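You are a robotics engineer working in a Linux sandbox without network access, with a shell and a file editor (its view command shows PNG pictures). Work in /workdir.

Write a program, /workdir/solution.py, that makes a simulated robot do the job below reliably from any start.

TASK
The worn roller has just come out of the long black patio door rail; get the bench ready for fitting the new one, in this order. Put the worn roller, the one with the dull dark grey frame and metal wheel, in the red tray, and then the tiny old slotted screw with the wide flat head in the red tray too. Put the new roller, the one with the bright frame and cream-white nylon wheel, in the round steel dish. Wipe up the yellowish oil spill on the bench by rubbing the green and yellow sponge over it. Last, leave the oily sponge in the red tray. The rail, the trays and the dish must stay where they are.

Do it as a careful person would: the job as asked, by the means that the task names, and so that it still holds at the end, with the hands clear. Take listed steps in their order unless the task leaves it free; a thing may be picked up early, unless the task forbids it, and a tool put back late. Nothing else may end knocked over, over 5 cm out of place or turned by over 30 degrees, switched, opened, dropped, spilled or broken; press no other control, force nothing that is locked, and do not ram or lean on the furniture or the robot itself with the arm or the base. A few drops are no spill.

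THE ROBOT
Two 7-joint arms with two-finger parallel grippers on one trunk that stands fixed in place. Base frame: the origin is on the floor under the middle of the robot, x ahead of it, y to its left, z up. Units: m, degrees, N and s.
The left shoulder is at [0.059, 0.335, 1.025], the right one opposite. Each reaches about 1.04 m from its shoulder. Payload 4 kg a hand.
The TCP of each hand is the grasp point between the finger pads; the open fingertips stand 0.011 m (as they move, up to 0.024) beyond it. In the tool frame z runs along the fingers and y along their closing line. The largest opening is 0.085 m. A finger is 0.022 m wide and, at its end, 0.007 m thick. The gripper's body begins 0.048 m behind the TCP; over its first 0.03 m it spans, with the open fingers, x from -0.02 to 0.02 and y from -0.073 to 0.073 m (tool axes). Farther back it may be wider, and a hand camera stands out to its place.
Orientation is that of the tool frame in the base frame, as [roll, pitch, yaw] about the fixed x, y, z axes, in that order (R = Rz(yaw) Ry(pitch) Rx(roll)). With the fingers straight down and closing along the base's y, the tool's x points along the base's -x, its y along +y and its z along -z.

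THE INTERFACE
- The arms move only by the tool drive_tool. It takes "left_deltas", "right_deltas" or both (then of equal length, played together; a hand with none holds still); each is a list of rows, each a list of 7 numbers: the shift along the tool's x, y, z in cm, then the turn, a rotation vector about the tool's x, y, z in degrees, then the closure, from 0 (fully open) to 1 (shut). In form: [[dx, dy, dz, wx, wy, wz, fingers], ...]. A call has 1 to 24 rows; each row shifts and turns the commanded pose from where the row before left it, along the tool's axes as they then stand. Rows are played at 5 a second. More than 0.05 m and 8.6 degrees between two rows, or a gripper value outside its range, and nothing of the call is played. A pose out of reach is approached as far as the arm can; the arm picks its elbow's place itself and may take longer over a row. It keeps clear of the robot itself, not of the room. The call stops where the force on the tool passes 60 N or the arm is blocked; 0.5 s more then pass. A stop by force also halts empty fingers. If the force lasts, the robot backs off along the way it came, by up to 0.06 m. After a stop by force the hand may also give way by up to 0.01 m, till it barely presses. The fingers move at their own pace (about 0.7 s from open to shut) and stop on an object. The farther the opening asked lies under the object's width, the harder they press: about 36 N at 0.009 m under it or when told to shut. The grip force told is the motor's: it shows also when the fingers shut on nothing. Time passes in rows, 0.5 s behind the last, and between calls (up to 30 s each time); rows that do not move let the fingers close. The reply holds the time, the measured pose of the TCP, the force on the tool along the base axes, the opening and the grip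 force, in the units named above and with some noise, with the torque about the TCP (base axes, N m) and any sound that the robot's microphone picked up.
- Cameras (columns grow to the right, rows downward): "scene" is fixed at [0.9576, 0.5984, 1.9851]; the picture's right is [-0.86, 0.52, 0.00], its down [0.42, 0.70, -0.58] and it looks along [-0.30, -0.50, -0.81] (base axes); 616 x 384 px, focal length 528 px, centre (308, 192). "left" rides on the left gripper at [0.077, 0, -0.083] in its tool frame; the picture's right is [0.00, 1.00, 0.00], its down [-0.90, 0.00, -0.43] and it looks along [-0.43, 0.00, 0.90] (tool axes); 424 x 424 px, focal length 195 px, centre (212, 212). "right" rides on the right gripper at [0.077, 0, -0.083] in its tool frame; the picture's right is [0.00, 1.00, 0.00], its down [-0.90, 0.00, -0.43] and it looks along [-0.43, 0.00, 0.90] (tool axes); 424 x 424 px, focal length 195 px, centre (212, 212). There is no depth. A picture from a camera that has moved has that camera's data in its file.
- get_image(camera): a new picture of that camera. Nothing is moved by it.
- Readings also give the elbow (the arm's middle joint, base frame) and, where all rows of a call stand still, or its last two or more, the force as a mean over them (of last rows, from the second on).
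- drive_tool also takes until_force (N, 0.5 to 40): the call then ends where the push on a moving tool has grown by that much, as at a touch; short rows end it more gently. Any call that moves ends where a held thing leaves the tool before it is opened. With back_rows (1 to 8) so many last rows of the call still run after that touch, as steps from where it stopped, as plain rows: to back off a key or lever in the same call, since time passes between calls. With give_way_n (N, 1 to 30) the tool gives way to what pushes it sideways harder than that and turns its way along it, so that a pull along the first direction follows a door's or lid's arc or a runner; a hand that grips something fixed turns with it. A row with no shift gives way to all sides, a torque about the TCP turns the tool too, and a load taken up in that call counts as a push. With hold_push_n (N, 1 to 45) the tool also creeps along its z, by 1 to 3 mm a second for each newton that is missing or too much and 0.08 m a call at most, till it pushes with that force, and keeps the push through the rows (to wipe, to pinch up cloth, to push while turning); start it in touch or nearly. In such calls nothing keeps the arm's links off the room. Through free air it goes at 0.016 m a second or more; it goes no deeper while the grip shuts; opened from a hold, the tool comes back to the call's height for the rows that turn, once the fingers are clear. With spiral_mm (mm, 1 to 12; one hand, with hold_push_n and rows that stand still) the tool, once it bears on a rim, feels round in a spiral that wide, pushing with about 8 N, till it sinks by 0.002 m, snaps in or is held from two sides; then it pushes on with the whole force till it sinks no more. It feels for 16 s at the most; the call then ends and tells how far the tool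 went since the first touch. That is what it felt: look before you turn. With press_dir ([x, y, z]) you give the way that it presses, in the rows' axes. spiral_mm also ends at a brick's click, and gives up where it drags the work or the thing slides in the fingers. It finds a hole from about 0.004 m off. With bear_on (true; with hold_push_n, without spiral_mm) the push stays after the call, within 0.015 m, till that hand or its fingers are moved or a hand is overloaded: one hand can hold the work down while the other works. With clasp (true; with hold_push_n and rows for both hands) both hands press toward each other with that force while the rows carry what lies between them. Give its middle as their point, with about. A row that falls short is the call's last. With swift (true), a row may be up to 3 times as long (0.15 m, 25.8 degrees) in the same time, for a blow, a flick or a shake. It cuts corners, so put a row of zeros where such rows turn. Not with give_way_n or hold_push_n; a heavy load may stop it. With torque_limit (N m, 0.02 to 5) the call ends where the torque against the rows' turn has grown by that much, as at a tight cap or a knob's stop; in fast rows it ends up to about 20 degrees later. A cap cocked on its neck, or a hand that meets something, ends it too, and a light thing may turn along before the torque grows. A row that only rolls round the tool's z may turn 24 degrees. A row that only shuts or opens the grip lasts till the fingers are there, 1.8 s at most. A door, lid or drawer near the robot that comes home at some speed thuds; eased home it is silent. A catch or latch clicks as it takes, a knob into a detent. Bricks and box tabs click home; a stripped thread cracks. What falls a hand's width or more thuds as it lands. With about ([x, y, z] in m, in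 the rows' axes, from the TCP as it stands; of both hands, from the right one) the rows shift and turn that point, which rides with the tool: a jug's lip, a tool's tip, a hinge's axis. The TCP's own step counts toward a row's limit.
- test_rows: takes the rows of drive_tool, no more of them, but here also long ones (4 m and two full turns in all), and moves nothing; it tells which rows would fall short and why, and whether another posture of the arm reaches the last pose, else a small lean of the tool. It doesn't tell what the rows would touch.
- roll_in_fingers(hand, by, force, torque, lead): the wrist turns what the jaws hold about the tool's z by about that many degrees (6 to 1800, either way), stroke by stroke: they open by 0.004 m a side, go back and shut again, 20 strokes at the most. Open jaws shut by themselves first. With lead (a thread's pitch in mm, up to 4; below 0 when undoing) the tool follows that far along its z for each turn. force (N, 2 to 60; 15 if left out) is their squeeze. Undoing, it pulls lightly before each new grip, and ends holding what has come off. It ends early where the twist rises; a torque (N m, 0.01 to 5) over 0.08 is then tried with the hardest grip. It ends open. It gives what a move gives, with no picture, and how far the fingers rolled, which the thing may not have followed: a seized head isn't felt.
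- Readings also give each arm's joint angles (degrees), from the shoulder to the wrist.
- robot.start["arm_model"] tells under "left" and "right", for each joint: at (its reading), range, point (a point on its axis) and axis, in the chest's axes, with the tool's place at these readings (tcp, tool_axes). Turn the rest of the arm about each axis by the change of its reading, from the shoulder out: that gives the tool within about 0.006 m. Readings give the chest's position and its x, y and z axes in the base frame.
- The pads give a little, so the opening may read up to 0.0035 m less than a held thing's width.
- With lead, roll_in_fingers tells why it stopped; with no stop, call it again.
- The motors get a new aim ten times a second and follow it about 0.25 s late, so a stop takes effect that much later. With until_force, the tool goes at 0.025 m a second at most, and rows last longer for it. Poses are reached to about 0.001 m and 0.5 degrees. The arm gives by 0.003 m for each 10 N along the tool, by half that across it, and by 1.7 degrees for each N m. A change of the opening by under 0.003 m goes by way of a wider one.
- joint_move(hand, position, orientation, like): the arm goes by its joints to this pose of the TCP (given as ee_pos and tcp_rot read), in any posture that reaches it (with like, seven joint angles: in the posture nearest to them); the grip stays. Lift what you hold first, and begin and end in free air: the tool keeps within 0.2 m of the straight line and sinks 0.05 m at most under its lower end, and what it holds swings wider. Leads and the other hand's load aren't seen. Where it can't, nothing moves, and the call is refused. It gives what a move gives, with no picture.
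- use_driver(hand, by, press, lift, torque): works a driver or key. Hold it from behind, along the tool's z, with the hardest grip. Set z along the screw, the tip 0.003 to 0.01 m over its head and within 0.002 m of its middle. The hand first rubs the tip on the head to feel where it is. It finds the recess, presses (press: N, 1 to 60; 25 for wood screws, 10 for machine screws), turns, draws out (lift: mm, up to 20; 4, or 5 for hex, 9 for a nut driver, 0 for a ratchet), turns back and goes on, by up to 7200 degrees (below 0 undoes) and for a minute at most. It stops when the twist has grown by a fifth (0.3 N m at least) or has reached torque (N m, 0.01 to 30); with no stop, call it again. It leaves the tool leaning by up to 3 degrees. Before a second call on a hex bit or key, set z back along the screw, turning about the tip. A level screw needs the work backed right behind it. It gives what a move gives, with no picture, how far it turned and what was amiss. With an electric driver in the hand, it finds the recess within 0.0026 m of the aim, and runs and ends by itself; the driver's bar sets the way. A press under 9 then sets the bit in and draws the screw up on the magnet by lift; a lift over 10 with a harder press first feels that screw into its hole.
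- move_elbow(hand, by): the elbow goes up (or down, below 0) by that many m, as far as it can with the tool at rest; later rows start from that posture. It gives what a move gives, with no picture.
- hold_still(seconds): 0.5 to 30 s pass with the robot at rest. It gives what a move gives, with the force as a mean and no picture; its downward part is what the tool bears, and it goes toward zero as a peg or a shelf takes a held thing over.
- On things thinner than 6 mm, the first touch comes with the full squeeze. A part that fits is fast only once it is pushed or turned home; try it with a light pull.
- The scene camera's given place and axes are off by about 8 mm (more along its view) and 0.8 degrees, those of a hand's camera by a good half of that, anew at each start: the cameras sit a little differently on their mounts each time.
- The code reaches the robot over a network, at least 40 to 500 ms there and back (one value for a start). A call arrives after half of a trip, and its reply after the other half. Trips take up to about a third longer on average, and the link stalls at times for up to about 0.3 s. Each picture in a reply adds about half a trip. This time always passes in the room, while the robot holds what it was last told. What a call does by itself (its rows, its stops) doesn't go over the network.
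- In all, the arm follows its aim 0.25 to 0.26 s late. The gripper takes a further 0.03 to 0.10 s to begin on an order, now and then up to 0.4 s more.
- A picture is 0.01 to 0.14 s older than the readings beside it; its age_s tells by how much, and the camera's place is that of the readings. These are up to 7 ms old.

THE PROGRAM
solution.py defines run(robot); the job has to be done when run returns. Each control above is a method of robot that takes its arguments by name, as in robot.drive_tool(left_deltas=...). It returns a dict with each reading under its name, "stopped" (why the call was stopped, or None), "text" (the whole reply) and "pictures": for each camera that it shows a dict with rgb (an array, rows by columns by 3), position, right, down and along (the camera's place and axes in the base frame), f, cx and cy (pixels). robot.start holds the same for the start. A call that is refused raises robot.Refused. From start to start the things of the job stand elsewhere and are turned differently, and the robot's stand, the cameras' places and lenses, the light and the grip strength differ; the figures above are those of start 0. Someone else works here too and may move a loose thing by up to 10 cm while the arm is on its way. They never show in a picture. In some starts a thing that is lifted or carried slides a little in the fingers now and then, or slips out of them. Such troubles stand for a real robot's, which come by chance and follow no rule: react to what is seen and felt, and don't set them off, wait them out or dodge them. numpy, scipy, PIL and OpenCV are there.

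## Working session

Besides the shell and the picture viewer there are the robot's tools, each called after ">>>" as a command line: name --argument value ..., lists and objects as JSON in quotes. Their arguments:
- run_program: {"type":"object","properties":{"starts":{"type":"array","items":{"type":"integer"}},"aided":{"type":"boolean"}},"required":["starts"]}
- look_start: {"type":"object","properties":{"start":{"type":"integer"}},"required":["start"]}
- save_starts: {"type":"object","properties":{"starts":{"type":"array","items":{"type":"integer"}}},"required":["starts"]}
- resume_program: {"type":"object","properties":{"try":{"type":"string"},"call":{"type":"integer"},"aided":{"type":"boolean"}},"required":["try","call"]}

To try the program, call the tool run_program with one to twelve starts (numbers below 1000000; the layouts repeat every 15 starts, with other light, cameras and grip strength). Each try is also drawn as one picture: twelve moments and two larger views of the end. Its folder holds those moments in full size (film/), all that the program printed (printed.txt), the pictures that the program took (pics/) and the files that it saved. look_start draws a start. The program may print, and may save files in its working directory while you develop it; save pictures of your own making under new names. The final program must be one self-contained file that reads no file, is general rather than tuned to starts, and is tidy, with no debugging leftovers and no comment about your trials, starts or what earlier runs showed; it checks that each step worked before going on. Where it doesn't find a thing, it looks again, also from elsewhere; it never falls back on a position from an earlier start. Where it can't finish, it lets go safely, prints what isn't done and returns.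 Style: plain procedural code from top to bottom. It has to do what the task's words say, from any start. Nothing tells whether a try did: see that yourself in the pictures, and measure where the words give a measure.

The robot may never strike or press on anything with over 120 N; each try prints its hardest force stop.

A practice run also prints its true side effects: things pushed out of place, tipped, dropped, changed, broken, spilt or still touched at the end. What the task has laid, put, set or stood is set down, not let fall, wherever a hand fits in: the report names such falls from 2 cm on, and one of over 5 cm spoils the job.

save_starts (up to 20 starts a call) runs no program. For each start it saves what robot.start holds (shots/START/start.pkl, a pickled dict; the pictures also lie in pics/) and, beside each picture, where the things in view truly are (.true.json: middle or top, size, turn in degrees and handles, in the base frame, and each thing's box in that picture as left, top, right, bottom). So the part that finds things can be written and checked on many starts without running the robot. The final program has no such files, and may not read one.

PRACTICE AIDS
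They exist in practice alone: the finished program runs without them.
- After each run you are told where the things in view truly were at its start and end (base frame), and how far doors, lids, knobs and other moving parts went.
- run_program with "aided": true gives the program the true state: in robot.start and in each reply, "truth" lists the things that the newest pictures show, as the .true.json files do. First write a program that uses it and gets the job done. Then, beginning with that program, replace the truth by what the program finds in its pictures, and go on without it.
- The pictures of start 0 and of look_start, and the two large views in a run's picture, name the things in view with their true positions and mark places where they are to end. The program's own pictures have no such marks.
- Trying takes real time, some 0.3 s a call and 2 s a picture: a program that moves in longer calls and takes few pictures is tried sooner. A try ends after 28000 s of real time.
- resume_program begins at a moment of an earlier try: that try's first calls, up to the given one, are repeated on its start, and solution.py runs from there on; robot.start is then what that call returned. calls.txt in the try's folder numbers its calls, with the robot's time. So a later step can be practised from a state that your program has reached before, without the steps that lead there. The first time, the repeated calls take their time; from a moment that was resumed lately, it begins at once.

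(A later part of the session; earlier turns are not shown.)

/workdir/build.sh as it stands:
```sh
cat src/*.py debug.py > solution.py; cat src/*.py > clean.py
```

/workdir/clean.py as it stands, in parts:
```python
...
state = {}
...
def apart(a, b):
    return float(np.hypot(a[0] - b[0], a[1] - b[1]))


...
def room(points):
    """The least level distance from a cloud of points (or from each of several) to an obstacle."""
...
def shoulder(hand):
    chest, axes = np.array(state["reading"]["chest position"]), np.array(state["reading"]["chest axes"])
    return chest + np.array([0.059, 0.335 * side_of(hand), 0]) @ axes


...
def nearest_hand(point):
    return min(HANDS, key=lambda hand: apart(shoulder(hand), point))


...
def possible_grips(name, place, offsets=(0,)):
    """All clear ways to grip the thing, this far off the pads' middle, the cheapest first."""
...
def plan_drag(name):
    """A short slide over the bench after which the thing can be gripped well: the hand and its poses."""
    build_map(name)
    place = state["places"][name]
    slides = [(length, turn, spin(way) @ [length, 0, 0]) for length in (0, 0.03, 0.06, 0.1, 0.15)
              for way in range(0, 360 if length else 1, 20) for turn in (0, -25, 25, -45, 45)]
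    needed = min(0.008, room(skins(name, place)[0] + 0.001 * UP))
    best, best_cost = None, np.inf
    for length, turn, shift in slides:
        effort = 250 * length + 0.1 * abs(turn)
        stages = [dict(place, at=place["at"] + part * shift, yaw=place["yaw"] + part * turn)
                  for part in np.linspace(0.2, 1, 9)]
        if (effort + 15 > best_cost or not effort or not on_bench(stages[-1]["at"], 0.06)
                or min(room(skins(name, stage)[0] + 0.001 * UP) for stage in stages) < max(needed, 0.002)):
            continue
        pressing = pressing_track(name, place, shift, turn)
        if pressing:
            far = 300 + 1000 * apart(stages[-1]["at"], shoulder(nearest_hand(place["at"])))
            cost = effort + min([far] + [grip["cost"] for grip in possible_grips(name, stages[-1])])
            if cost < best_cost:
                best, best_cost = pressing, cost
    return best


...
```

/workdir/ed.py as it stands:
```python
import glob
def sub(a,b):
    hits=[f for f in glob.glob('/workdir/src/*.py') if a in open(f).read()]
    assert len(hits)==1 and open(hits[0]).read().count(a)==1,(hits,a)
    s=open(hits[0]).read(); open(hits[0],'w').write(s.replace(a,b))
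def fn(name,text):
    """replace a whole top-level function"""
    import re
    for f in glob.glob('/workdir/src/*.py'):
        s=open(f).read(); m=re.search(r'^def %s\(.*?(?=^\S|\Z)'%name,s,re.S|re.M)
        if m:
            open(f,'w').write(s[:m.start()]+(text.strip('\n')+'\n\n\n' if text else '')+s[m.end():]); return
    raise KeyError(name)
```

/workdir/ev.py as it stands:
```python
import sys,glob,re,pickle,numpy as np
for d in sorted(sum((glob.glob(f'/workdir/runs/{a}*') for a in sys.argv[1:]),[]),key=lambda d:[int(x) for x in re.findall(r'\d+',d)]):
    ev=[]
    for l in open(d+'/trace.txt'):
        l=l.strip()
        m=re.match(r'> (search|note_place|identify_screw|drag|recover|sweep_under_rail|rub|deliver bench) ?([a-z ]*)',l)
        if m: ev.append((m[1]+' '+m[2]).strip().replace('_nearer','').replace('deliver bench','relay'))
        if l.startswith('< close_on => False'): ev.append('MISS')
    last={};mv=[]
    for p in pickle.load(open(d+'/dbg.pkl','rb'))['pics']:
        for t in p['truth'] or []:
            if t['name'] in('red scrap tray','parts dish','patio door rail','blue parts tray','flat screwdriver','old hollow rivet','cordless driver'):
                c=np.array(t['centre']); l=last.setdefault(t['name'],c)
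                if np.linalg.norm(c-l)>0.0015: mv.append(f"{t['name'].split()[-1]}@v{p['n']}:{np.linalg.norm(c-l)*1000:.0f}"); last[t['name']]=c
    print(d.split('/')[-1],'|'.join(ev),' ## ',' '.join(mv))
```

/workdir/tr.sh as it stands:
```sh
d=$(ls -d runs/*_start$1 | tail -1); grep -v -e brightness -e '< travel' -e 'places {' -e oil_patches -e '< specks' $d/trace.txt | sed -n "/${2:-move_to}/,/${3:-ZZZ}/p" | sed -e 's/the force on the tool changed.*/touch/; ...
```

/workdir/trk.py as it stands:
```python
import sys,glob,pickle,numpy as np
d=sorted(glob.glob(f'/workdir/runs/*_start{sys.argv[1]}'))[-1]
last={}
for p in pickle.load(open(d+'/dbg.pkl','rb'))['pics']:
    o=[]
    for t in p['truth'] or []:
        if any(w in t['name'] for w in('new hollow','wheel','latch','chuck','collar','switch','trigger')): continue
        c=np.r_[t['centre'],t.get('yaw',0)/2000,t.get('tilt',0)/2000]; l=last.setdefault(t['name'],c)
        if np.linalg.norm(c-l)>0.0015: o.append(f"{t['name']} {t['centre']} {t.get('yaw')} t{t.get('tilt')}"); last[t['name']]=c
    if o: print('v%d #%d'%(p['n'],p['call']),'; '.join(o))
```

```bash
cd /workdir; for d in runs/03[26]_*; do echo -n "$(( ${d##*start} % 15 )): "; grep -B1 -h '> close_on' $d/trace.txt | grep -o 'close_on [a-z]*\|hand=.\|cost=[0-9]*' | tr '\n' ' ' | sed 's/hand=. cost=[0-9]* close_on//g; s/hand=//g; s/cost=//g'; echo; done | sort -n; grep 'plan_grip sponge\|plan_drag sponge\|spot sponge' runs/036_start158744/trace.txt | tail -22 | head -17 | cut -c1-250
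```

```text
0:  worn l 2  screw l 15  new r 26  sponge l 37 
0:  worn l 2  screw l 15  new r 26  sponge l 38 
1:  worn l 4  screw l 0  new l 17  sponge l 8 
1:  worn l 4  screw l 0  new l 21  sponge l 6 
1:  worn l 4  screw l 0  new l 21  sponge l 8 
2:  worn l 1  screw l 5  new r 14  sponge l 39 
2:  worn l 2  screw l 8  new r 14  sponge l 39 
3:  worn l 4  screw l 5  new r 6  sponge l 40 
4:  worn l 1  screw l 5  new l 35  new r 5  sponge r 26 
5:  worn l 4  screw l 5  new r 14  sponge l 15 
6:  worn l 2  screwdriver r 13  screw l 1  new r 10  sponge l 12 
7:  worn l 4  screw r 23  new r 10  sponge l 21 
7:  worn l 4  screw r 56  new r 10  sponge l 20 
8:  worn l 3  screw l 5  new r 20  sponge l 37 
8:  worn l 3  screw l 5  new r 20  sponge l 37 
9:  worn l 2  screw l 20  new r 14  sponge l 29 
9:  worn l 4  screw l 34  new r 13  sponge l 23 
10:  worn l 8  screw l 14  new r 14  sponge r 29 
11:  worn l 1  screw l 5  new r 4  sponge l 32 
11:  worn l 1  screw l 5  new r 5  sponge l 31 
12:  worn l 6  screw l 10  new l 23  sponge l 14 
12:  worn l 6  screw l 10  new l 23  sponge l 25 
13:  worn l 1  screwdriver r 9  screw l 5  new l 34  sponge l 13 
14:  worn l 6  screw l 11  new l 36  new r 3  sponge r 26 
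    < spot sponge [v24] [0.8184 0.0698 0.8596] 0.12 => None 
    < spot sponge [v25] [0.8184 0.0698 0.8596] 0.008 => None 
    < spot sponge [v25] [0.8184 0.0698 0.8596] 0.12 => None 
    < spot sponge [v26] [0.8184 0.0698 0.8596] 0.008 => {at=[0.8164 0.0648 0.8596] side=1 score=0.3582 yaw=90.03} 
    < spot sponge [v26] [0.8184 0.0698 0.8596] 0.12 => {at=[0.8164 0.0648 0.8596] side=1 score=0.3582 yaw=90.03} 
    < spot sponge [v27] [0.8184 0.0698 0.8596] 0.008 => None 
    < spot sponge [v27] [0.8184 0.0698 0.8596] 0.12 => None 
    < spot sponge [v29] [0.8184 0.0698 0.8596] 0.008 => None 
    < spot sponge [v29] [0.8184 0.0698 0.8596] 0.12 => None 
  < plan_grip sponge red tray => None 
    < plan_drag sponge => [left,[[  0.8184   0.0698   0.9162 -19.248   24.    ],[  0.8141   0.0699   0.9162 -25.6766  24.    ],[  0.8098   0.0699   0.9162 -32.1051  24.    ],[  0.8055   0.0699   0.9162 -38.5337  24.    ],[  0.8012   0.0699   0.9162 -
    < spot sponge [v30] [0.8184 0.0698 0.8596] 0.015 => {at=[0.8185 0.0688 0.8596] side=1 score=0.6158 yaw=90.01} 
    < spot sponge [v31] [0.7885 0.0699 0.8596] 0.05 => {at=[0.7891 0.0653 0.8596] side=1 score=0.5491 yaw=46.29} 
  < plan_grip sponge red tray => {hand=right pose=[ 0.785   0.061   0.894  46.2912 52.    ] opening=0.085 way=[-0.5445 -0.5696  0.6157] cost=34.35 goal=red tray} 
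  < spot sponge [v32] [0.7891 0.0653 0.8596] 0.015 => {at=[0.7911 0.0654 0.8596] side=1 score=0.6143 yaw=46.62} 
  < plan_grip sponge red tray => {hand=right pose=[ 0.7869  0.061   0.894  46.6152 52.    ] opening=0.085 way=[-0.5413 -0.5727  0.6157] cost=26.38 goal=red tray} 
  < spot sponge [v33] [0.7911 0.0654 0.8596] 0.015 => {at=[0.7913 0.0657 0.8596] side=1 score=0.5652 yaw=46.6} 
```

```bash
cd /workdir; python - <<'E'
from ed import *
sub('''    needed = min(0.008, room(''','''    bound_for = state["places"]["dish" if name == "new roller" else "red tray"]["at"]
    needed = min(0.008, room(''')
sub('''            far = 300 + 1000 * apart(stages[-1]["at"], shoulder(nearest_hand(place["at"])))
            cost = effort + min([far] + [grip["cost"] for grip in possible_grips(name, stages[-1])])
''','''            far = 300 + 1000 * apart(stages[-1]["at"], shoulder(nearest_hand(place["at"])))
            cost = effort + min([far] + [grip["cost"] + 15 * (grip["hand"] != nearest_hand(bound_for))
                                         for grip in possible_grips(name, stages[-1])])
''')
E
sh build.sh; awk 'length>120' clean.py; python -c "
print([x%15 for x in (209,208,205,207,202,201,214,224,223,210,211,219)])"
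```

```text
[14, 13, 10, 12, 7, 6, 4, 14, 13, 0, 1, 9]
```

>>> run_program --starts '[209,208,205,207,202,201,214,224,223,210]' --aided true

```text
start 209: the program ran to its end; ended at 395 s after 164 calls; force stops 0; side effects: none; picture: runs/037_start209/film.png
truly, at the start (base frame, m): worn door roller middle [0.568, 0.133, 0.918], turned -70.0 degrees; red scrap tray middle [0.78, 0.22, 0.875], turned -90.0 degrees; old slotted screw middle [0.517, 0.036, 0.868], turned 93.0 degrees; new nylon roller middle [0.993, -0.087, 0.867], turned 128.0 degrees; parts dish middle [0.576, -0.211, 0.882], turned -73.0 degrees; sponge middle [0.82, 0.07, 0.876]; worn wheel at the rail's vice end middle [0.552, 0.149, 0.918], turned to 0.0 degrees (shut 0.0, open 360.0); deck board offcut middle [0.588, 0.284, 0.872], turned -90.0 degrees; driver chuck middle [0.553, -0.379, 0.885], turned to -0.0 degrees (shut 0.0, open 360.0); torque collar middle [0.551, -0.406, 0.885], turned to 80.0 degrees (shut 0.0, open 240.0)
truly, at the end (base frame, m): worn door roller middle [0.768, 0.196, 0.871], turned 0.0 degrees; red scrap tray middle [0.78, 0.22, 0.875], turned -90.0 degrees; old slotted screw middle [0.817, 0.2, 0.872], turned 92.0 degrees; new nylon roller middle [0.576, -0.219, 0.871], turned -164.0 degrees; parts dish middle [0.576, -0.211, 0.882], turned -73.0 degrees; sponge middle [0.782, 0.244, 0.88]; direction switch middle [0.519, -0.456, 0.885], slid to 0.014 (shut 0.0, open 0.014); torque collar middle [0.551, -0.406, 0.885], turned to 80.0 degrees (shut 0.0, open 240.0); driver chuck middle [0.553, -0.379, 0.885], turned to -0.0 degrees (shut 0.0, open 360.0); patio door rail middle [0.579, 0.52, 0.898], turned -90.0 degrees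; cordless driver middle [0.599, -0.47, 0.885], turned 86.0 degrees; driver trigger middle [0.589, -0.444, 0.885], slid to -0.0 (shut 0.0, open 0.008); deck board offcut middle [0.588, 0.284, 0.872], turned -90.0 degrees; orange-latched battery middle [0.683, -0.476, 0.885], turned 86.0 degrees
truly, parts that move: worn wheel at the rail's vice end turns from 0 (shut) to 360 (open) degrees: 0 at the start, 0 to 2.6 on the way, 2.6 at the end; driver chuck turns from 0 (shut) to 360 (open) degrees: -0 at the start, -0 to -0 on the way, -0 at the end; torque collar turns from 0 (shut) to 240 (open) degrees: 80 at the start, 80 to 80 on the way, 80 at the end; direction switch slides from 0 (shut) to 14 (open) mm: 14 at the start, 14 to 14 on the way, 14 at the end; driver trigger slides from 0 (shut) to 8 (open) mm: -0 at the start, -0 to -0 on the way, -0 at the end; orange front battery latch turns from 0 (shut) to 7 (open) degrees: -0 at the start, -0 to -0 on the way, -0 at the end; nylon roller wheel turns from 0 (shut) to 360 (open) degrees: -0 at the start, -7.9 to -0 on the way, -7.1 at the end; pliers handle turns from 0 (shut) to 26 (open) degrees: 11 at the start, 11 to 11 on the way, 11 at the end
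The job is done.

start 208: the program ran to its end; ended at 532 s after 234 calls; force stops 0; side effects: none; picture: runs/037_start208/film.png
truly, at the start (base frame, m): worn door roller middle [0.468, 0.083, 0.918], turned -70.0 degrees; red scrap tray middle [0.68, 0.17, 0.875], turned -90.0 degrees; new nylon roller middle [0.766, -0.104, 0.867], turned 102.0 degrees; parts dish middle [0.482, -0.257, 0.882], turned -159.0 degrees; sponge middle [0.83, 0.163, 0.876]; worn wheel at the rail's vice end middle [0.452, 0.099, 0.918], turned to 0.0 degrees (shut 0.0, open 360.0); deck board offcut middle [0.488, 0.234, 0.872], turned -90.0 degrees; driver chuck middle [0.453, -0.429, 0.885], turned to -0.0 degrees (shut 0.0, open 360.0); torque collar middle [0.451, -0.456, 0.885], turned to 80.0 degrees (shut 0.0, open 240.0); patio door rail middle [0.479, 0.47, 0.898], turned -90.0 degrees
truly, at the end (base frame, m): worn door roller middle [0.68, 0.129, 0.871], turned -46.0 degrees; red scrap tray middle [0.68, 0.17, 0.875], turned -90.0 degrees; old slotted screw middle [0.711, 0.154, 0.868], turned 126.0 degrees; new nylon roller middle [0.473, -0.255, 0.871], turned 105.0 degrees; parts dish middle [0.482, -0.257, 0.882], turned -159.0 degrees; sponge middle [0.678, 0.195, 0.88]; direction switch middle [0.419, -0.506, 0.885], slid to 0.014 (shut 0.0, open 0.014); patio door rail middle [0.479, 0.47, 0.898], turned -90.0 degrees; torque collar middle [0.451, -0.456, 0.885], turned to 80.0 degrees (shut 0.0, open 240.0); driver chuck middle [0.453, -0.429, 0.885], turned to -0.0 degrees (shut 0.0, open 360.0); cordless driver middle [0.499, -0.52, 0.885], turned 86.0 degrees; driver trigger middle [0.489, -0.494, 0.885], slid to -0.0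 (shut 0.0, open 0.008); orange-latched battery middle [0.583, -0.526, 0.885], turned 86.0 degrees; nylon roller wheel middle [0.488, -0.272, 0.871], turned to -3.0 degrees (shut 0.0, open 360.0); deck board offcut middle [0.488, 0.234, 0.872], turned -90.0 degrees
truly, parts that move: worn wheel at the rail's vice end turns from 0 (shut) to 360 (open) degrees: 0 at the start, 0 to 0.7 on the way, 0.7 at the end; driver chuck turns from 0 (shut) to 360 (open) degrees: -0 at the start, -0 to -0 on the way, -0 at the end; torque collar turns from 0 (shut) to 240 (open) degrees: 80 at the start, 80 to 80 on the way, 80 at the end; direction switch slides from 0 (shut) to 14 (open) mm: 14 at the start, 14 to 14 on the way, 14 at the end; driver trigger slides from 0 (shut) to 8 (open) mm: -0 at the start, -0 to -0 on the way, -0 at the end; orange front battery latch turns from 0 (shut) to 7 (open) degrees: -0 at the start, -0 to -0 on the way, -0 at the end; nylon roller wheel turns from 0 (shut) to 360 (open) degrees: -0 at the start, -3.6 to -0 on the way, -3 at the end; pliers handle turns from 0 (shut) to 26 (open) degrees: 11 at the start, 11 to 11 on the way, 11 at the end
The job is done.

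start 205: the program ran to its end; ended at 345 s after 151 calls; force stops 0; side effects: none; picture: runs/037_start205/film.png
truly, at the start (base frame, m): worn door roller middle [0.568, 0.083, 0.918], turned -70.0 degrees; red scrap tray middle [0.78, 0.17, 0.875], turned -90.0 degrees; old slotted screw middle [0.586, -0.149, 0.868], turned -101.0 degrees; new nylon roller middle [0.822, -0.103, 0.867], turned -160.0 degrees; parts dish middle [0.584, -0.263, 0.882], turned -164.0 degrees; sponge middle [0.932, -0.079, 0.876]; worn wheel at the rail's vice end middle [0.552, 0.099, 0.918], turned to 0.0 degrees (shut 0.0, open 360.0); deck board offcut middle [0.588, 0.234, 0.872], turned -90.0 degrees; driver chuck middle [0.553, -0.428, 0.885], turned to -0.0 degrees (shut 0.0, open 360.0); torque collar middle [0.552, -0.456, 0.885], turned to 80.0 degrees (shut 0.0, open 240.0); patio door rail middle [0.579, 0.47, 0.898], turned -90.0 degrees; direction switch middle [0.519, -0.506, 0.885], slid to 0.014 (shut 0.0, open 0.014); driver trigger middle [0.589, -0.494, 0.885], slid to -0.0 (shut 0.0, open 0.008); cordless driver middle [0.599, -0.52, 0.885], turned 86.0 degrees
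truly, at the end (base frame, m): worn door roller middle [0.766, 0.14, 0.871], turned -2.0 degrees; red scrap tray middle [0.78, 0.17, 0.875], turned -90.0 degrees; old slotted screw middle [0.815, 0.152, 0.872], turned -26.0 degrees; new nylon roller middle [0.581, -0.273, 0.871], turned -180.0 degrees; parts dish middle [0.584, -0.263, 0.882], turned -164.0 degrees; sponge middle [0.78, 0.199, 0.88]; direction switch middle [0.519, -0.506, 0.885], slid to 0.014 (shut 0.0, open 0.014); torque collar middle [0.552, -0.456, 0.885], turned to 80.0 degrees (shut 0.0, open 240.0); driver chuck middle [0.553, -0.428, 0.885], turned to -0.0 degrees (shut 0.0, open 360.0); patio door rail middle [0.579, 0.47, 0.898], turned -90.0 degrees; cordless driver middle [0.599, -0.52, 0.885], turned 86.0 degrees; driver trigger middle [0.589, -0.494, 0.885], slid to -0.0 (shut 0.0, open 0.008); nylon roller wheel middle [0.602, -0.263, 0.871], turned to -1.9 degrees (shut 0.0, open 360.0); deck board offcut middle [0.588, 0.234, 0.872], turned -90.0 degrees; orange front battery latch middle [0.693, -0.498, 0.885], turned to -0.0 degrees (shut 0.0, open 7.0); orange-latched battery middle [0.683, -0.526, 0.885], turned 86.0 degrees
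truly, parts that move: worn wheel at the rail's vice end turns from 0 (shut) to 360 (open) degrees: 0 at the start, 0 to 3.2 on the way, 3.2 at the end; driver chuck turns from 0 (shut) to 360 (open) degrees: -0 at the start, -0 to -0 on the way, -0 at the end; torque collar turns from 0 (shut) to 240 (open) degrees: 80 at the start, 80 to 80 on the way, 80 at the end; direction switch slides from 0 (shut) to 14 (open) mm: 14 at the start, 14 to 14 on the way, 14 at the end; driver trigger slides from 0 (shut) to 8 (open) mm: -0 at the start, -0 to -0 on the way, -0 at the end; orange front battery latch turns from 0 (shut) to 7 (open) degrees: -0 at the start, -0 to -0 on the way, -0 at the end; nylon roller wheel turns from 0 (shut) to 360 (open) degrees: -0 at the start, -2.1 to -0 on the way, -1.9 at the end; pliers handle turns from 0 (shut) to 26 (open) degrees: 11 at the start, 11 to 11 on the way, 11 at the end
The job is done.

start 207: the program ran to its end; ended at 362 s after 158 calls; force stops 0; side effects: none; picture: runs/037_start207/film.png
truly, at the start (base frame, m): worn door roller middle [0.568, 0.133, 0.918], turned -70.0 degrees; red scrap tray middle [0.78, 0.22, 0.875], turned -90.0 degrees; old slotted screw middle [0.704, -0.109, 0.868], turned -78.0 degrees; new nylon roller middle [0.804, -0.078, 0.867], turned 127.0 degrees; parts dish middle [0.612, -0.236, 0.882], turned 175.0 degrees; sponge middle [0.82, 0.07, 0.876]; worn wheel at the rail's vice end middle [0.552, 0.149, 0.918], turned to 0.0 degrees (shut 0.0, open 360.0); deck board offcut middle [0.588, 0.284, 0.872], turned -90.0 degrees; driver chuck middle [0.553, -0.379, 0.885], turned to -0.0 degrees (shut 0.0, open 360.0); torque collar middle [0.551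, -0.406, 0.885], turned to 80.0 degrees (shut 0.0, open 240.0); direction switch middle [0.519, -0.456, 0.885], slid to 0.014 (shut 0.0, open 0.014); driver trigger middle [0.589, -0.444, 0.885], slid to -0.0 (shut 0.0, open 0.008); cordless driver middle [0.599, -0.47, 0.885], turned 86.0 degrees; patio door rail middle [0.579, 0.52, 0.898], turned -90.0 degrees
truly, at the end (base frame, m): worn door roller middle [0.78, 0.173, 0.871], turned -46.0 degrees; red scrap tray middle [0.78, 0.22, 0.875], turned -90.0 degrees; old slotted screw middle [0.808, 0.202, 0.872], turned -32.0 degrees; new nylon roller middle [0.605, -0.234, 0.871], turned 121.0 degrees; parts dish middle [0.612, -0.236, 0.882], turned 175.0 degrees; sponge middle [0.78, 0.244, 0.88]; direction switch middle [0.519, -0.456, 0.885], slid to 0.014 (shut 0.0, open 0.014); torque collar middle [0.551, -0.406, 0.885], turned to 80.0 degrees (shut 0.0, open 240.0); patio door rail middle [0.579, 0.52, 0.898], turned -90.0 degrees; driver chuck middle [0.553, -0.379, 0.885], turned to -0.0 degrees (shut 0.0, open 360.0); cordless driver middle [0.599, -0.47, 0.885], turned 86.0 degrees; driver trigger middle [0.589, -0.444, 0.885], slid to -0.0 (shut 0.0, open 0.008); deck board offcut middle [0.588, 0.284, 0.872], turned -90.0 degrees; nylon roller wheel middle [0.624, -0.247, 0.871], turned to -1.5 degrees (shut 0.0, open 360.0)
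truly, parts that move: worn wheel at the rail's vice end turns from 0 (shut) to 360 (open) degrees: 0 at the start, 0 to 0.8 on the way, 0.8 at the end; driver chuck turns from 0 (shut) to 360 (open) degrees: -0 at the start, -0 to -0 on the way, -0 at the end; torque collar turns from 0 (shut) to 240 (open) degrees: 80 at the start, 80 to 80 on the way, 80 at the end; direction switch slides from 0 (shut) to 14 (open) mm: 14 at the start, 14 to 14 on the way, 14 at the end; driver trigger slides from 0 (shut) to 8 (open) mm: -0 at the start, -0 to -0 on the way, -0 at the end; nylon roller wheel turns from 0 (shut) to 360 (open) degrees: -0 at the start, -3.1 to -0 on the way, -1.5 at the end; orange front battery latch turns from 0 (shut) to 7 (open) degrees: -0 at the start, -0 to -0 on the way, -0 at the end; pliers handle turns from 0 (shut) to 26 (open) degrees: 11 at the start, 11 to 11 on the way, 11 at the end
The job is done.

start 202: the program ran to its end; ended at 335 s after 158 calls; force stops 0; side effects: none; picture: runs/037_start202/film.png
truly, at the start (base frame, m): worn door roller middle [0.518, 0.083, 0.918], turned -70.0 degrees; red scrap tray middle [0.73, 0.17, 0.875], turned -90.0 degrees; old slotted screw middle [0.545, 0.039, 0.868], turned 61.0 degrees; new nylon roller middle [0.82, -0.082, 0.867], turned 26.0 degrees; parts dish middle [0.572, -0.268, 0.882], turned -66.0 degrees; sponge middle [0.909, 0.195, 0.876]; worn wheel at the rail's vice end middle [0.502, 0.099, 0.918], turned to 0.0 degrees (shut 0.0, open 360.0); driver chuck middle [0.503, -0.429, 0.885], turned to -0.0 degrees (shut 0.0, open 360.0); torque collar middle [0.501, -0.456, 0.885], turned to 80.0 degrees (shut 0.0, open 240.0); deck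 board offcut middle [0.538, 0.234, 0.872], turned -90.0 degrees; direction switch middle [0.469, -0.506, 0.885], slid to 0.014 (shut 0.0, open 0.014); driver trigger middle [0.539, -0.494, 0.885], slid to -0.0 (shut 0.0, open 0.008); cordless driver middle [0.549, -0.52, 0.885], turned 86.0 degrees; nylon roller wheel middle [0.805, -0.1, 0.867], turned to -0.0 degrees (shut 0.0, open 360.0)
truly, at the end (base frame, m): worn door roller middle [0.718, 0.147, 0.871], turned 0.0 degrees; red scrap tray middle [0.73, 0.17, 0.875], turned -90.0 degrees; old slotted screw middle [0.766, 0.151, 0.872], turned -45.0 degrees; new nylon roller middle [0.579, -0.263, 0.871], turned -1.0 degrees; parts dish middle [0.572, -0.268, 0.882], turned -66.0 degrees; sponge middle [0.731, 0.195, 0.88]; direction switch middle [0.469, -0.506, 0.885], slid to 0.014 (shut 0.0, open 0.014); torque collar middle [0.501, -0.456, 0.885], turned to 80.0 degrees (shut 0.0, open 240.0); patio door rail middle [0.529, 0.47, 0.898], turned -90.0 degrees; driver chuck middle [0.503, -0.429, 0.885], turned to -0.0 degrees (shut 0.0, open 360.0); cordless driver middle [0.549, -0.52, 0.885], turned 86.0 degrees; driver trigger middle [0.539, -0.494, 0.885], slid to -0.0 (shut 0.0, open 0.008); nylon roller wheel middle [0.558, -0.272, 0.871], turned to 2.4 degrees (shut 0.0, open 360.0); orange front battery latch middle [0.643, -0.498, 0.885], turned to -0.0 degrees (shut 0.0, open 7.0); orange-latched battery middle [0.633, -0.526, 0.885], turned 86.0 degrees; deck board offcut middle [0.538, 0.234, 0.872], turned -90.0 degrees
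truly, parts that move: worn wheel at the rail's vice end turns from 0 (shut) to 360 (open) degrees: 0 at the start, 0 to 2.8 on the way, 2.8 at the end; driver chuck turns from 0 (shut) to 360 (open) degrees: -0 at the start, -0 to -0 on the way, -0 at the end; torque collar turns from 0 (shut) to 240 (open) degrees: 80 at the start, 80 to 80 on the way, 80 at the end; direction switch slides from 0 (shut) to 14 (open) mm: 14 at the start, 14 to 14 on the way, 14 at the end; driver trigger slides from 0 (shut) to 8 (open) mm: -0 at the start, -0 to -0 on the way, -0 at the end; nylon roller wheel turns from 0 (shut) to 360 (open) degrees: -0 at the start, -0 to 2.4 on the way, 2.4 at the end; orange front battery latch turns from 0 (shut) to 7 (open) degrees: -0 at the start, -0 to -0 on the way, -0 at the end; pliers handle turns from 0 (shut) to 26 (open) degrees: 11 at the start, 11 to 11 on the way, 11 at the end
The job is done.

start 201: the program ran to its end; ended at 528 s after 207 calls; force stops 0; side effects: none; picture: runs/037_start201/film.png
truly, at the start (base frame, m): worn door roller middle [0.468, 0.133, 0.918], turned -70.0 degrees; red scrap tray middle [0.68, 0.22, 0.875], turned -90.0 degrees; new nylon roller middle [0.739, -0.071, 0.867], turned -140.0 degrees; parts dish middle [0.488, -0.228, 0.882], turned -139.0 degrees; sponge middle [0.84, 0.222, 0.876]; worn wheel at the rail's vice end middle [0.452, 0.149, 0.918], turned to 0.0 degrees (shut 0.0, open 360.0); deck board offcut middle [0.488, 0.284, 0.872], turned -90.0 degrees; driver chuck middle [0.453, -0.379, 0.885], turned to -0.0 degrees (shut 0.0, open 360.0); torque collar middle [0.451, -0.406, 0.885], turned to 80.0 degrees (shut 0.0, open 240.0)
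truly, at the end (base frame, m): worn door roller middle [0.667, 0.198, 0.871], turned 0.0 degrees; red scrap tray middle [0.68, 0.22, 0.875], turned -90.0 degrees; old slotted screw middle [0.712, 0.201, 0.868], turned 97.0 degrees; new nylon roller middle [0.485, -0.235, 0.871], turned -166.0 degrees; parts dish middle [0.488, -0.228, 0.882], turned -139.0 degrees; sponge middle [0.681, 0.246, 0.88]; direction switch middle [0.419, -0.456, 0.885], slid to 0.014 (shut 0.0, open 0.014); torque collar middle [0.451, -0.406, 0.885], turned to 80.0 degrees (shut 0.0, open 240.0); patio door rail middle [0.479, 0.52, 0.898], turned -90.0 degrees; cordless driver middle [0.499, -0.47, 0.885], turned 86.0 degrees; driver chuck middle [0.453, -0.379, 0.885], turned to -0.0 degrees (shut 0.0, open 360.0); driver trigger middle [0.489, -0.444, 0.885], slid to -0.0 (shut 0.0, open 0.008); deck board offcut middle [0.488, 0.284, 0.872], turned -90.0 degrees; orange-latched battery middle [0.583, -0.476, 0.885], turned 86.0 degrees; orange front battery latch middle [0.593, -0.448, 0.885], turned to -0.0 degrees (shut 0.0, open 7.0); orange rear battery latch middle [0.589, -0.504, 0.885], turned to -0.0 degrees (shut 0.0, open 7.0)
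truly, parts that move: worn wheel at the rail's vice end turns from 0 (shut) to 360 (open) degrees: 0 at the start, 0 to 3.5 on the way, 3.5 at the end; driver chuck turns from 0 (shut) to 360 (open) degrees: -0 at the start, -0 to -0 on the way, -0 at the end; torque collar turns from 0 (shut) to 240 (open) degrees: 80 at the start, 80 to 80 on the way, 80 at the end; direction switch slides from 0 (shut) to 14 (open) mm: 14 at the start, 14 to 14 on the way, 14 at the end; driver trigger slides from 0 (shut) to 8 (open) mm: -0 at the start, -0 to -0 on the way, -0 at the end; orange front battery latch turns from 0 (shut) to 7 (open) degrees: -0 at the start, -0 to -0 on the way, -0 at the end; nylon roller wheel turns from 0 (shut) to 360 (open) degrees: -0 at the start, -0 to 2.4 on the way, 2.1 at the end; pliers handle turns from 0 (shut) to 26 (open) degrees: 11 at the start, 11 to 11 on the way, 11 at the end
The job is done.

start 214: the program ran to its end; ended at 373 s after 170 calls; force stops 0; side effects: none; picture: runs/037_start214/film.png
truly, at the start (base frame, m): worn door roller middle [0.468, 0.083, 0.918], turned -70.0 degrees; red scrap tray middle [0.68, 0.17, 0.875], turned -90.0 degrees; new nylon roller middle [0.927, -0.079, 0.867], turned 150.0 degrees; parts dish middle [0.495, -0.289, 0.882], turned 102.0 degrees; sponge middle [0.726, -0.108, 0.876]; worn wheel at the rail's vice end middle [0.452, 0.099, 0.918], turned to 0.0 degrees (shut 0.0, open 360.0); deck board offcut middle [0.488, 0.234, 0.872], turned -90.0 degrees; driver chuck middle [0.453, -0.429, 0.885], turned to -0.0 degrees (shut 0.0, open 360.0); torque collar middle [0.451, -0.456, 0.885], turned to 80.0 degrees (shut 0.0, open 240.0)
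truly, at the end (base frame, m): worn door roller middle [0.666, 0.145, 0.871], turned 0.0 degrees; red scrap tray middle [0.68, 0.17, 0.875], turned -90.0 degrees; old slotted screw middle [0.718, 0.151, 0.872], turned -148.0 degrees; new nylon roller middle [0.49, -0.294, 0.871], turned 179.0 degrees; parts dish middle [0.495, -0.289, 0.882], turned 102.0 degrees; sponge middle [0.681, 0.192, 0.88]; direction switch middle [0.419, -0.506, 0.885], slid to 0.014 (shut 0.0, open 0.014); patio door rail middle [0.479, 0.47, 0.898], turned -90.0 degrees; torque collar middle [0.451, -0.456, 0.885], turned to 80.0 degrees (shut 0.0, open 240.0); driver chuck middle [0.453, -0.429, 0.885], turned to -0.0 degrees (shut 0.0, open 360.0); cordless driver middle [0.499, -0.52, 0.885], turned 86.0 degrees; driver trigger middle [0.489, -0.494, 0.885], slid to -0.0 (shut 0.0, open 0.008); orange front battery latch middle [0.593, -0.498, 0.885], turned to -0.0 degrees (shut 0.0, open 7.0); orange-latched battery middle [0.583, -0.526, 0.885], turned 86.0 degrees; nylon roller wheel middle [0.511, -0.285, 0.871], turned to 28.4 degrees (shut 0.0, open 360.0); deck board offcut middle [0.488, 0.234, 0.872], turned -90.0 degrees
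truly, parts that move: worn wheel at the rail's vice end turns from 0 (shut) to 360 (open) degrees: 0 at the start, 0 to 2.4 on the way, 2.4 at the end; driver chuck turns from 0 (shut) to 360 (open) degrees: -0 at the start, -0 to -0 on the way, -0 at the end; torque collar turns from 0 (shut) to 240 (open) degrees: 80 at the start, 80 to 80 on the way, 80 at the end; direction switch slides from 0 (shut) to 14 (open) mm: 14 at the start, 14 to 14 on the way, 14 at the end; driver trigger slides from 0 (shut) to 8 (open) mm: -0 at the start, -0 to -0 on the way, -0 at the end; orange front battery latch turns from 0 (shut) to 7 (open) degrees: -0 at the start, -0 to -0 on the way, -0 at the end; nylon roller wheel turns from 0 (shut) to 360 (open) degrees: -0 at the start, -4.2 to 28.6 on the way, 28.4 at the end; pliers handle turns from 0 (shut) to 26 (open) degrees: 11 at the start, 11 to 11 on the way, 11 at the end
The job is done.

start 224: the program ran to its end; ended at 396 s after 167 calls; force stops 0; side effects: none; picture: runs/037_start224/film.png
truly, at the start (base frame, m): worn door roller middle [0.568, 0.133, 0.918], turned -70.0 degrees; red scrap tray middle [0.78, 0.22, 0.875], turned -90.0 degrees; old slotted screw middle [0.517, 0.036, 0.868], turned 93.0 degrees; new nylon roller middle [0.993, -0.087, 0.867], turned 128.0 degrees; parts dish middle [0.576, -0.211, 0.882], turned -73.0 degrees; sponge middle [0.82, 0.07, 0.876]; worn wheel at the rail's vice end middle [0.552, 0.149, 0.918], turned to 0.0 degrees (shut 0.0, open 360.0); deck board offcut middle [0.588, 0.284, 0.872], turned -90.0 degrees; patio door rail middle [0.579, 0.52, 0.898], turned -90.0 degrees; driver chuck middle [0.553, -0.379, 0.885], turned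 to -0.0 degrees (shut 0.0, open 360.0)
truly, at the end (base frame, m): worn door roller middle [0.767, 0.196, 0.871], turned 0.0 degrees; red scrap tray middle [0.781, 0.22, 0.875], turned -90.0 degrees; old slotted screw middle [0.818, 0.201, 0.872], turned 93.0 degrees; new nylon roller middle [0.577, -0.219, 0.871], turned -165.0 degrees; parts dish middle [0.576, -0.211, 0.882], turned -73.0 degrees; sponge middle [0.783, 0.244, 0.88]; direction switch middle [0.519, -0.456, 0.885], slid to 0.014 (shut 0.0, open 0.014); torque collar middle [0.551, -0.406, 0.885], turned to 80.0 degrees (shut 0.0, open 240.0); patio door rail middle [0.579, 0.52, 0.898], turned -90.0 degrees; driver chuck middle [0.553, -0.379, 0.885], turned to -0.0 degrees (shut 0.0, open 360.0); cordless driver middle [0.599, -0.47, 0.885], turned 86.0 degrees; driver trigger middle [0.589, -0.444, 0.885], slid to -0.0 (shut 0.0, open 0.008); deck board offcut middle [0.588, 0.284, 0.872], turned -90.0 degrees; orange-latched battery middle [0.683, -0.476, 0.885], turned 86.0 degrees; orange front battery latch middle [0.693, -0.448, 0.885], turned to -0.0 degrees (shut 0.0, open 7.0)
truly, parts that move: worn wheel at the rail's vice end turns from 0 (shut) to 360 (open) degrees: 0 at the start, 0 to 1.5 on the way, 1.5 at the end; driver chuck turns from 0 (shut) to 360 (open) degrees: -0 at the start, -0 to -0 on the way, -0 at the end; direction switch slides from 0 (shut) to 14 (open) mm: 14 at the start, 14 to 14 on the way, 14 at the end; torque collar turns from 0 (shut) to 240 (open) degrees: 80 at the start, 80 to 80 on the way, 80 at the end; driver trigger slides from 0 (shut) to 8 (open) mm: -0 at the start, -0 to -0 on the way, -0 at the end; orange front battery latch turns from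 0 (shut) to 7 (open) degrees: -0 at the start, -0 to -0 on the way, -0 at the end; nylon roller wheel turns from 0 (shut) to 360 (open) degrees: -0 at the start, -5 to -0 on the way, -5 at the end; pliers handle turns from 0 (shut) to 26 (open) degrees: 11 at the start, 11 to 11 on the way, 11 at the end
The job is done.

start 223: the program ran to its end; ended at 487 s after 229 calls; force stops 0; side effects: none; picture: runs/037_start223/film.png
truly, at the start (base frame, m): worn door roller middle [0.468, 0.083, 0.918], turned -70.0 degrees; red scrap tray middle [0.68, 0.17, 0.875], turned -90.0 degrees; new nylon roller middle [0.766, -0.104, 0.867], turned 102.0 degrees; parts dish middle [0.482, -0.257, 0.882], turned -159.0 degrees; sponge middle [0.83, 0.163, 0.876]; worn wheel at the rail's vice end middle [0.452, 0.099, 0.918], turned to 0.0 degrees (shut 0.0, open 360.0); deck board offcut middle [0.488, 0.234, 0.872], turned -90.0 degrees; driver chuck middle [0.453, -0.428, 0.885], turned to -0.0 degrees (shut 0.0, open 360.0); torque collar middle [0.452, -0.456, 0.885], turned to 80.0 degrees (shut 0.0, open 240.0)
truly, at the end (base frame, m): worn door roller middle [0.679, 0.129, 0.871], turned -45.0 degrees; red scrap tray middle [0.68, 0.17, 0.875], turned -90.0 degrees; old slotted screw middle [0.717, 0.15, 0.868], turned 94.0 degrees; new nylon roller middle [0.476, -0.255, 0.871], turned 90.0 degrees; parts dish middle [0.482, -0.257, 0.882], turned -159.0 degrees; sponge middle [0.679, 0.195, 0.88]; direction switch middle [0.419, -0.506, 0.885], slid to 0.014 (shut 0.0, open 0.014); patio door rail middle [0.479, 0.47, 0.898], turned -90.0 degrees; torque collar middle [0.452, -0.456, 0.885], turned to 80.0 degrees (shut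 0.0, open 240.0); driver chuck middle [0.453, -0.428, 0.885], turned to -0.0 degrees (shut 0.0, open 360.0); cordless driver middle [0.499, -0.52, 0.885], turned 86.0 degrees; driver trigger middle [0.489, -0.494, 0.885], slid to -0.0 (shut 0.0, open 0.008); nylon roller wheel middle [0.486, -0.276, 0.871], turned to -2.2 degrees (shut 0.0, open 360.0); orange front battery latch middle [0.593, -0.498, 0.885], turned to -0.0 degrees (shut 0.0, open 7.0); orange-latched battery middle [0.583, -0.526, 0.885], turned 86.0 degrees; deck board offcut middle [0.488, 0.234, 0.872], turned -90.0 degrees
truly, parts that move: worn wheel at the rail's vice end turns from 0 (shut) to 360 (open) degrees: 0 at the start, 0 to 3.7 on the way, 3.7 at the end; driver chuck turns from 0 (shut) to 360 (open) degrees: -0 at the start, -0 to -0 on the way, -0 at the end; torque collar turns from 0 (shut) to 240 (open) degrees: 80 at the start, 80 to 80 on the way, 80 at the end; direction switch slides from 0 (shut) to 14 (open) mm: 14 at the start, 14 to 14 on the way, 14 at the end; driver trigger slides from 0 (shut) to 8 (open) mm: -0 at the start, -0 to -0 on the way, -0 at the end; orange front battery latch turns from 0 (shut) to 7 (open) degrees: -0 at the start, -0 to -0 on the way, -0 at the end; nylon roller wheel turns from 0 (shut) to 360 (open) degrees: -0 at the start, -2.7 to -0 on the way, -2.2 at the end; pliers handle turns from 0 (shut) to 26 (open) degrees: 11 at the start, 11 to 11 on the way, 11 at the end
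The job is done.

start 210: the program ran to its end; ended at 365 s after 142 calls; force stops 0; side effects: none; picture: runs/037_start210/film.png
truly, at the start (base frame, m): worn door roller middle [0.518, 0.133, 0.918], turned -70.0 degrees; red scrap tray middle [0.73, 0.22, 0.875], turned -90.0 degrees; new nylon roller middle [0.809, -0.09, 0.867], turned 63.0 degrees; parts dish middle [0.526, -0.133, 0.882], turned 87.0 degrees; sponge middle [0.77, 0.07, 0.876]; worn wheel at the rail's vice end middle [0.502, 0.149, 0.918], turned to 0.0 degrees (shut 0.0, open 360.0); driver chuck middle [0.503, -0.379, 0.885], turned to -0.0 degrees (shut 0.0, open 360.0); torque collar middle [0.501, -0.406, 0.885], turned to 80.0 degrees (shut 0.0, open 240.0); deck board offcut middle [0.538, 0.284, 0.872], turned -90.0 degrees; direction switch middle [0.469, -0.456, 0.885], slid to 0.014 (shut 0.0, open 0.014); driver trigger middle [0.539, -0.444, 0.885], slid to -0.0 (shut 0.0, open 0.008); cordless driver middle [0.549, -0.47, 0.885], turned 86.0 degrees; orange front battery latch middle [0.643, -0.448, 0.885], turned to -0.0 degrees (shut 0.0, open 7.0); patio door rail middle [0.529, 0.52, 0.898], turned -90.0 degrees; orange-latched battery middle [0.633, -0.476, 0.885], turned 86.0 degrees
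truly, at the end (base frame, m): worn door roller middle [0.717, 0.199, 0.871], turned 0.0 degrees; red scrap tray middle [0.73, 0.22, 0.875], turned -90.0 degrees; old slotted screw middle [0.764, 0.202, 0.872], turned -42.0 degrees; new nylon roller middle [0.526, -0.126, 0.871], turned 28.0 degrees; parts dish middle [0.526, -0.133, 0.882], turned 87.0 degrees; sponge middle [0.73, 0.246, 0.88]; direction switch middle [0.469, -0.456, 0.885], slid to 0.014 (shut 0.0, open 0.014); torque collar middle [0.501, -0.406, 0.885], turned to 80.0 degrees (shut 0.0, open 240.0); patio door rail middle [0.529, 0.52, 0.898], turned -90.0 degrees; driver chuck middle [0.503, -0.379, 0.885], turned to -0.0 degrees (shut 0.0, open 360.0); cordless driver middle [0.549, -0.47, 0.885], turned 86.0 degrees; driver trigger middle [0.539, -0.444, 0.885], slid to -0.0 (shut 0.0, open 0.008); deck board offcut middle [0.538, 0.284, 0.872], turned -90.0 degrees; orange-latched battery middle [0.633, -0.476, 0.885], turned 86.0 degrees; orange front battery latch middle [0.643, -0.448, 0.885], turned to -0.0 degrees (shut 0.0, open 7.0)
truly, parts that move: worn wheel at the rail's vice end turns from 0 (shut) to 360 (open) degrees: 0 at the start, 0 to 1.7 on the way, 1.7 at the end; driver chuck turns from 0 (shut) to 360 (open) degrees: -0 at the start, -0 to -0 on the way, -0 at the end; torque collar turns from 0 (shut) to 240 (open) degrees: 80 at the start, 80 to 80 on the way, 80 at the end; direction switch slides from 0 (shut) to 14 (open) mm: 14 at the start, 14 to 14 on the way, 14 at the end; driver trigger slides from 0 (shut) to 8 (open) mm: -0 at the start, -0 to -0 on the way, -0 at the end; orange front battery latch turns from 0 (shut) to 7 (open) degrees: -0 at the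 start, -0 to -0 on the way, -0 at the end; nylon roller wheel turns from 0 (shut) to 360 (open) degrees: -0 at the start, -1.4 to 3.9 on the way, 3.9 at the end; pliers handle turns from 0 (shut) to 26 (open) degrees: 11 at the start, 11 to 11 on the way, 11 at the end
The job is done.
```

```bash
cd /workdir; cp -r src bak/src_037; python ev.py 037 | cut -c1-260; sh tr.sh 214 'move_to new' '< move_to' | grep -v -e '< spot' -e plan_grip -e ' pic v' -e '^ *< ' | cut -c1-130 | head -70; python trk.py 214 | grep nylon
```

```text
037_start201 identify_screw|sweep_under_rail|search screw|rub left  ##  
037_start202 identify_screw|drag sponge left|rub left  ##  
037_start205 identify_screw|rub right|search sponge  ##  
037_start207 identify_screw|drag sponge left|rub left  ##  
037_start208 identify_screw|identify_screw|sweep_under_rail|search screw|note_place dish|search new roller|rub left  ##  screwdriver@v27:3
037_start209 identify_screw|drag new roller right|drag sponge left|rub left  ##  
037_start210 identify_screw|rub left  ##  
037_start214 identify_screw|relay|rub right  ##  
037_start223 identify_screw|identify_screw|sweep_under_rail|search screw|rub left  ##  
037_start224 identify_screw|drag new roller right|drag sponge left|rub left  ##  
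> move_to new roller dish
 > pick_up new roller dish
 #84 left 9 t 196.9 [0.8732, -0.043, 0.9581] F [0.3, -0.5, 0.1] w 0.0847 g 0.1 
 #86 left 3 t 200.9 [0.8995, -0.0561, 0.9065] F [-0.7, 0.9, 1.0] w 0.0847 g 0.1 
 > close_on new roller {hand=left pose=[ 0.9379 -0.0779 0.8829 330.5277 60. ] opening=0.0695 way=[-0.754 0.4261 0.5 ] cost=35.58 g
 #88 left 3 t 205.2 [0.8995, -0.056, 0.9066] F [-0.4, 0.1, 0.1] w 0.07 g 0.0 
 #89 left 2 t 206.2 [0.9009, -0.0566, 0.9076] F [-0.4, 0.4, -0.7] w 0.07 g 0.0 
 #90 left 6 uf=5 t 208.0 [0.9233, -0.0697, 0.8925] F [0.7, -0.3, -0.1] w 0.07 g 0.0 
 #91 left 5 uf=4 t 209.6 [0.9386, -0.0789, 0.8829] F [-0.1, 0.2, -0.1] w 0.07 g 0.0 
 #92 left 6 t 211.9 [0.9385, -0.0786, 0.8837] F [-0.3, 0.3, -0.1] w 0.0418 g 22.7 
 > lift new roller left [-0.754 0.4261 0.5 ]
 #93 left 4 t 213.3 [0.9379, -0.0787, 0.9005] F [0.0, 0.0, -0.9] w 0.0418 g 22.6 
 #94 hold_ left 0 t 214.9 [0.938, -0.0789, 0.9002] F [0.2, 0.4, 0.4] w 0.0418 g 22.8 
 #95 left 4 t 216.3 [0.9394, -0.078, 0.9371] F [-0.2, -0.3, -1.3] w 0.0418 g 22.5 
 > deliver bench
 > set_down [ 0.5738 -0.1387 0.8837 315.0148 60.1 ]
 #96 left 14 t 220.8 [0.5724, -0.1384, 0.9288] F [0.5, 0.0, -0.2] w 0.0418 g 22.9 
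 #97 left 1 uf=6 t 221.6 [0.5742, -0.1394, 0.9284] F [0.0, 0.7, -0.9] w 0.0418 g 22.6 
 #98 left 7 uf=4 t 223.6 [0.5738, -0.1379, 0.8956] F [-0.8, 0.4, 0.7] w 0.0418 g 22.4 
 #99 left 8 uf=3 t 225.6 [0.5746, -0.1384, 0.8896] F [0.4, -0.4, 0.5] w 0.0418 g 21.9  row 7 : touch
 #100 left 5 t 227.7 [0.5743, -0.1377, 0.8905] F [0.3, 0.3, 0.2] w 0.0479 g 0.0 
 #101 left 5 t 229.2 [0.5728, -0.1382, 0.9494] F [-0.2, 0.4, -0.2] w 0.0479 g 0.0 
 > look_after new roller
 #102 left 3 t 230.8 [0.5729, -0.1383, 0.9495] F [0.4, 0.4, -0.1] w 0.0853 g 0.1 
 > pick_up new roller dish
 #104 left 18 t 236.4 [0.3599, 0.4534, 1.1628] F [-0.8, 0.5, 0.2] w 0.0853 g 0.1 
 #105 right 12 t 239.4 [0.5788, -0.1434, 0.9987] F [0.9, 0.2, 0.0] w 0.0849 g 0.0 
 #107 right 3 t 241.3 [0.5806, -0.1422, 0.9364] F [-0.4, 0.3, 0.2] w 0.0849 g 0.0 
 > close_on new roller {hand=right pose=[ 0.58 -0.1444 0.8846 316.1872 0. ] opening=0.0695 way=[-0. -0. 1.] cost=4.546 goal=dish}
 #109 right 3 t 243.4 [0.5808, -0.1424, 0.9368] F [0.8, 0.0, 0.4] w 0.0699 g 0.0 
 #110 right 2 t 244.4 [0.5813, -0.1458, 0.9347] F [0.1, -0.4, 0.8] w 0.0702 g 0.0 
 #111 right 7 uf=5 t 246.4 [0.5799, -0.1466, 0.9041] F [0.4, -0.5, -0.3] w 0.07 g 0.1 
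 #112 right 1 uf=6 t 247.2 [0.5803, -0.144, 0.9041] F [-0.1, -0.7, 0.3] w 0.0704 g 0.1 
 #113 right 5 uf=4 t 248.7 [0.5803, -0.1443, 0.8839] F [0.5, -0.9, 0.3] w 0.0702 g 0.0 
 #114 right 6 t 251.0 [0.5802, -0.1443, 0.8841] F [-0.7, -0.2, 0.2] w 0.0415 g 22.8 
 > lift new roller right [-0. -0. 1.]
 #115 right 4 t 252.4 [0.5808, -0.1441, 0.9023] F [0.4, 0.2, -0.6] w 0.0415 g 21.8 
 #116 hold_ right 0 t 254.0 [0.5807, -0.144, 0.902] F [0.2, -0.6, -0.8] w 0.0415 g 22.4 
 #117 right 4 t 255.4 [0.5782, -0.1456, 0.9363] F [-0.3, 0.5, 0.2] w 0.0415 g 22.6 
 > deliver dish
 > check_container dish
 #118 right 7 t 257.5 [0.44, -0.2356, 0.9578] F [0.5, 0.4, -0.9] w 0.0415 g 22.3 
 > set_down [ 0.5086 -0.2883 0.8881 360.0148 0. ]
 #120 right 9 t 260.4 [0.5097, -0.2861, 0.9355] F [-0.1, -0.6, -0.3] w 0.0415 g 22.2 
 #121 right 1 uf=6 t 261.2 [0.5085, -0.2891, 0.9321] F [-0.5, -0.2, -0.3] w 0.0415 g 22.5 
 #122 right 1 uf=6 t 261.9 [0.508, -0.2891, 0.9343] F [0.3, -0.4, -0.4] w 0.0415 g 22.2 
 #123 right 7 uf=4 t 263.9 [0.5084, -0.2887, 0.898] F [0.1, 0.0, -0.5] w 0.0415 g 22.7 
 #124 right 7 uf=3 t 266.0 [0.5089, -0.2878, 0.8882] F [0.1, 0.6, 0.7] w 0.0415 g 21.9  row 7 : touch
 #125 right 5 t 267.6 [0.5089, -0.2878, 0.8882] F [-0.9, 1.3, -0.1] w 0.0477 g 0.0 
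 #126 right 5 t 269.2 [0.5086, -0.2875, 0.9495] F [-1.3, -0.8, 0.0] w 0.0477 g 0.0 
 > look_after new roller
 #127 right 3 t 270.8 [0.5088, -0.2873, 0.9489] F [0.6, -0.4, -0.3] w 0.0855 g 0.1 
v23 #103 new nylon roller [0.562, -0.136, 0.867] 136.0 t0
v26 #119 new nylon roller [0.422, -0.227, 0.94] 136.0 t0
v27 #128 new nylon roller [0.49, -0.294, 0.871] 179.0 t0
```

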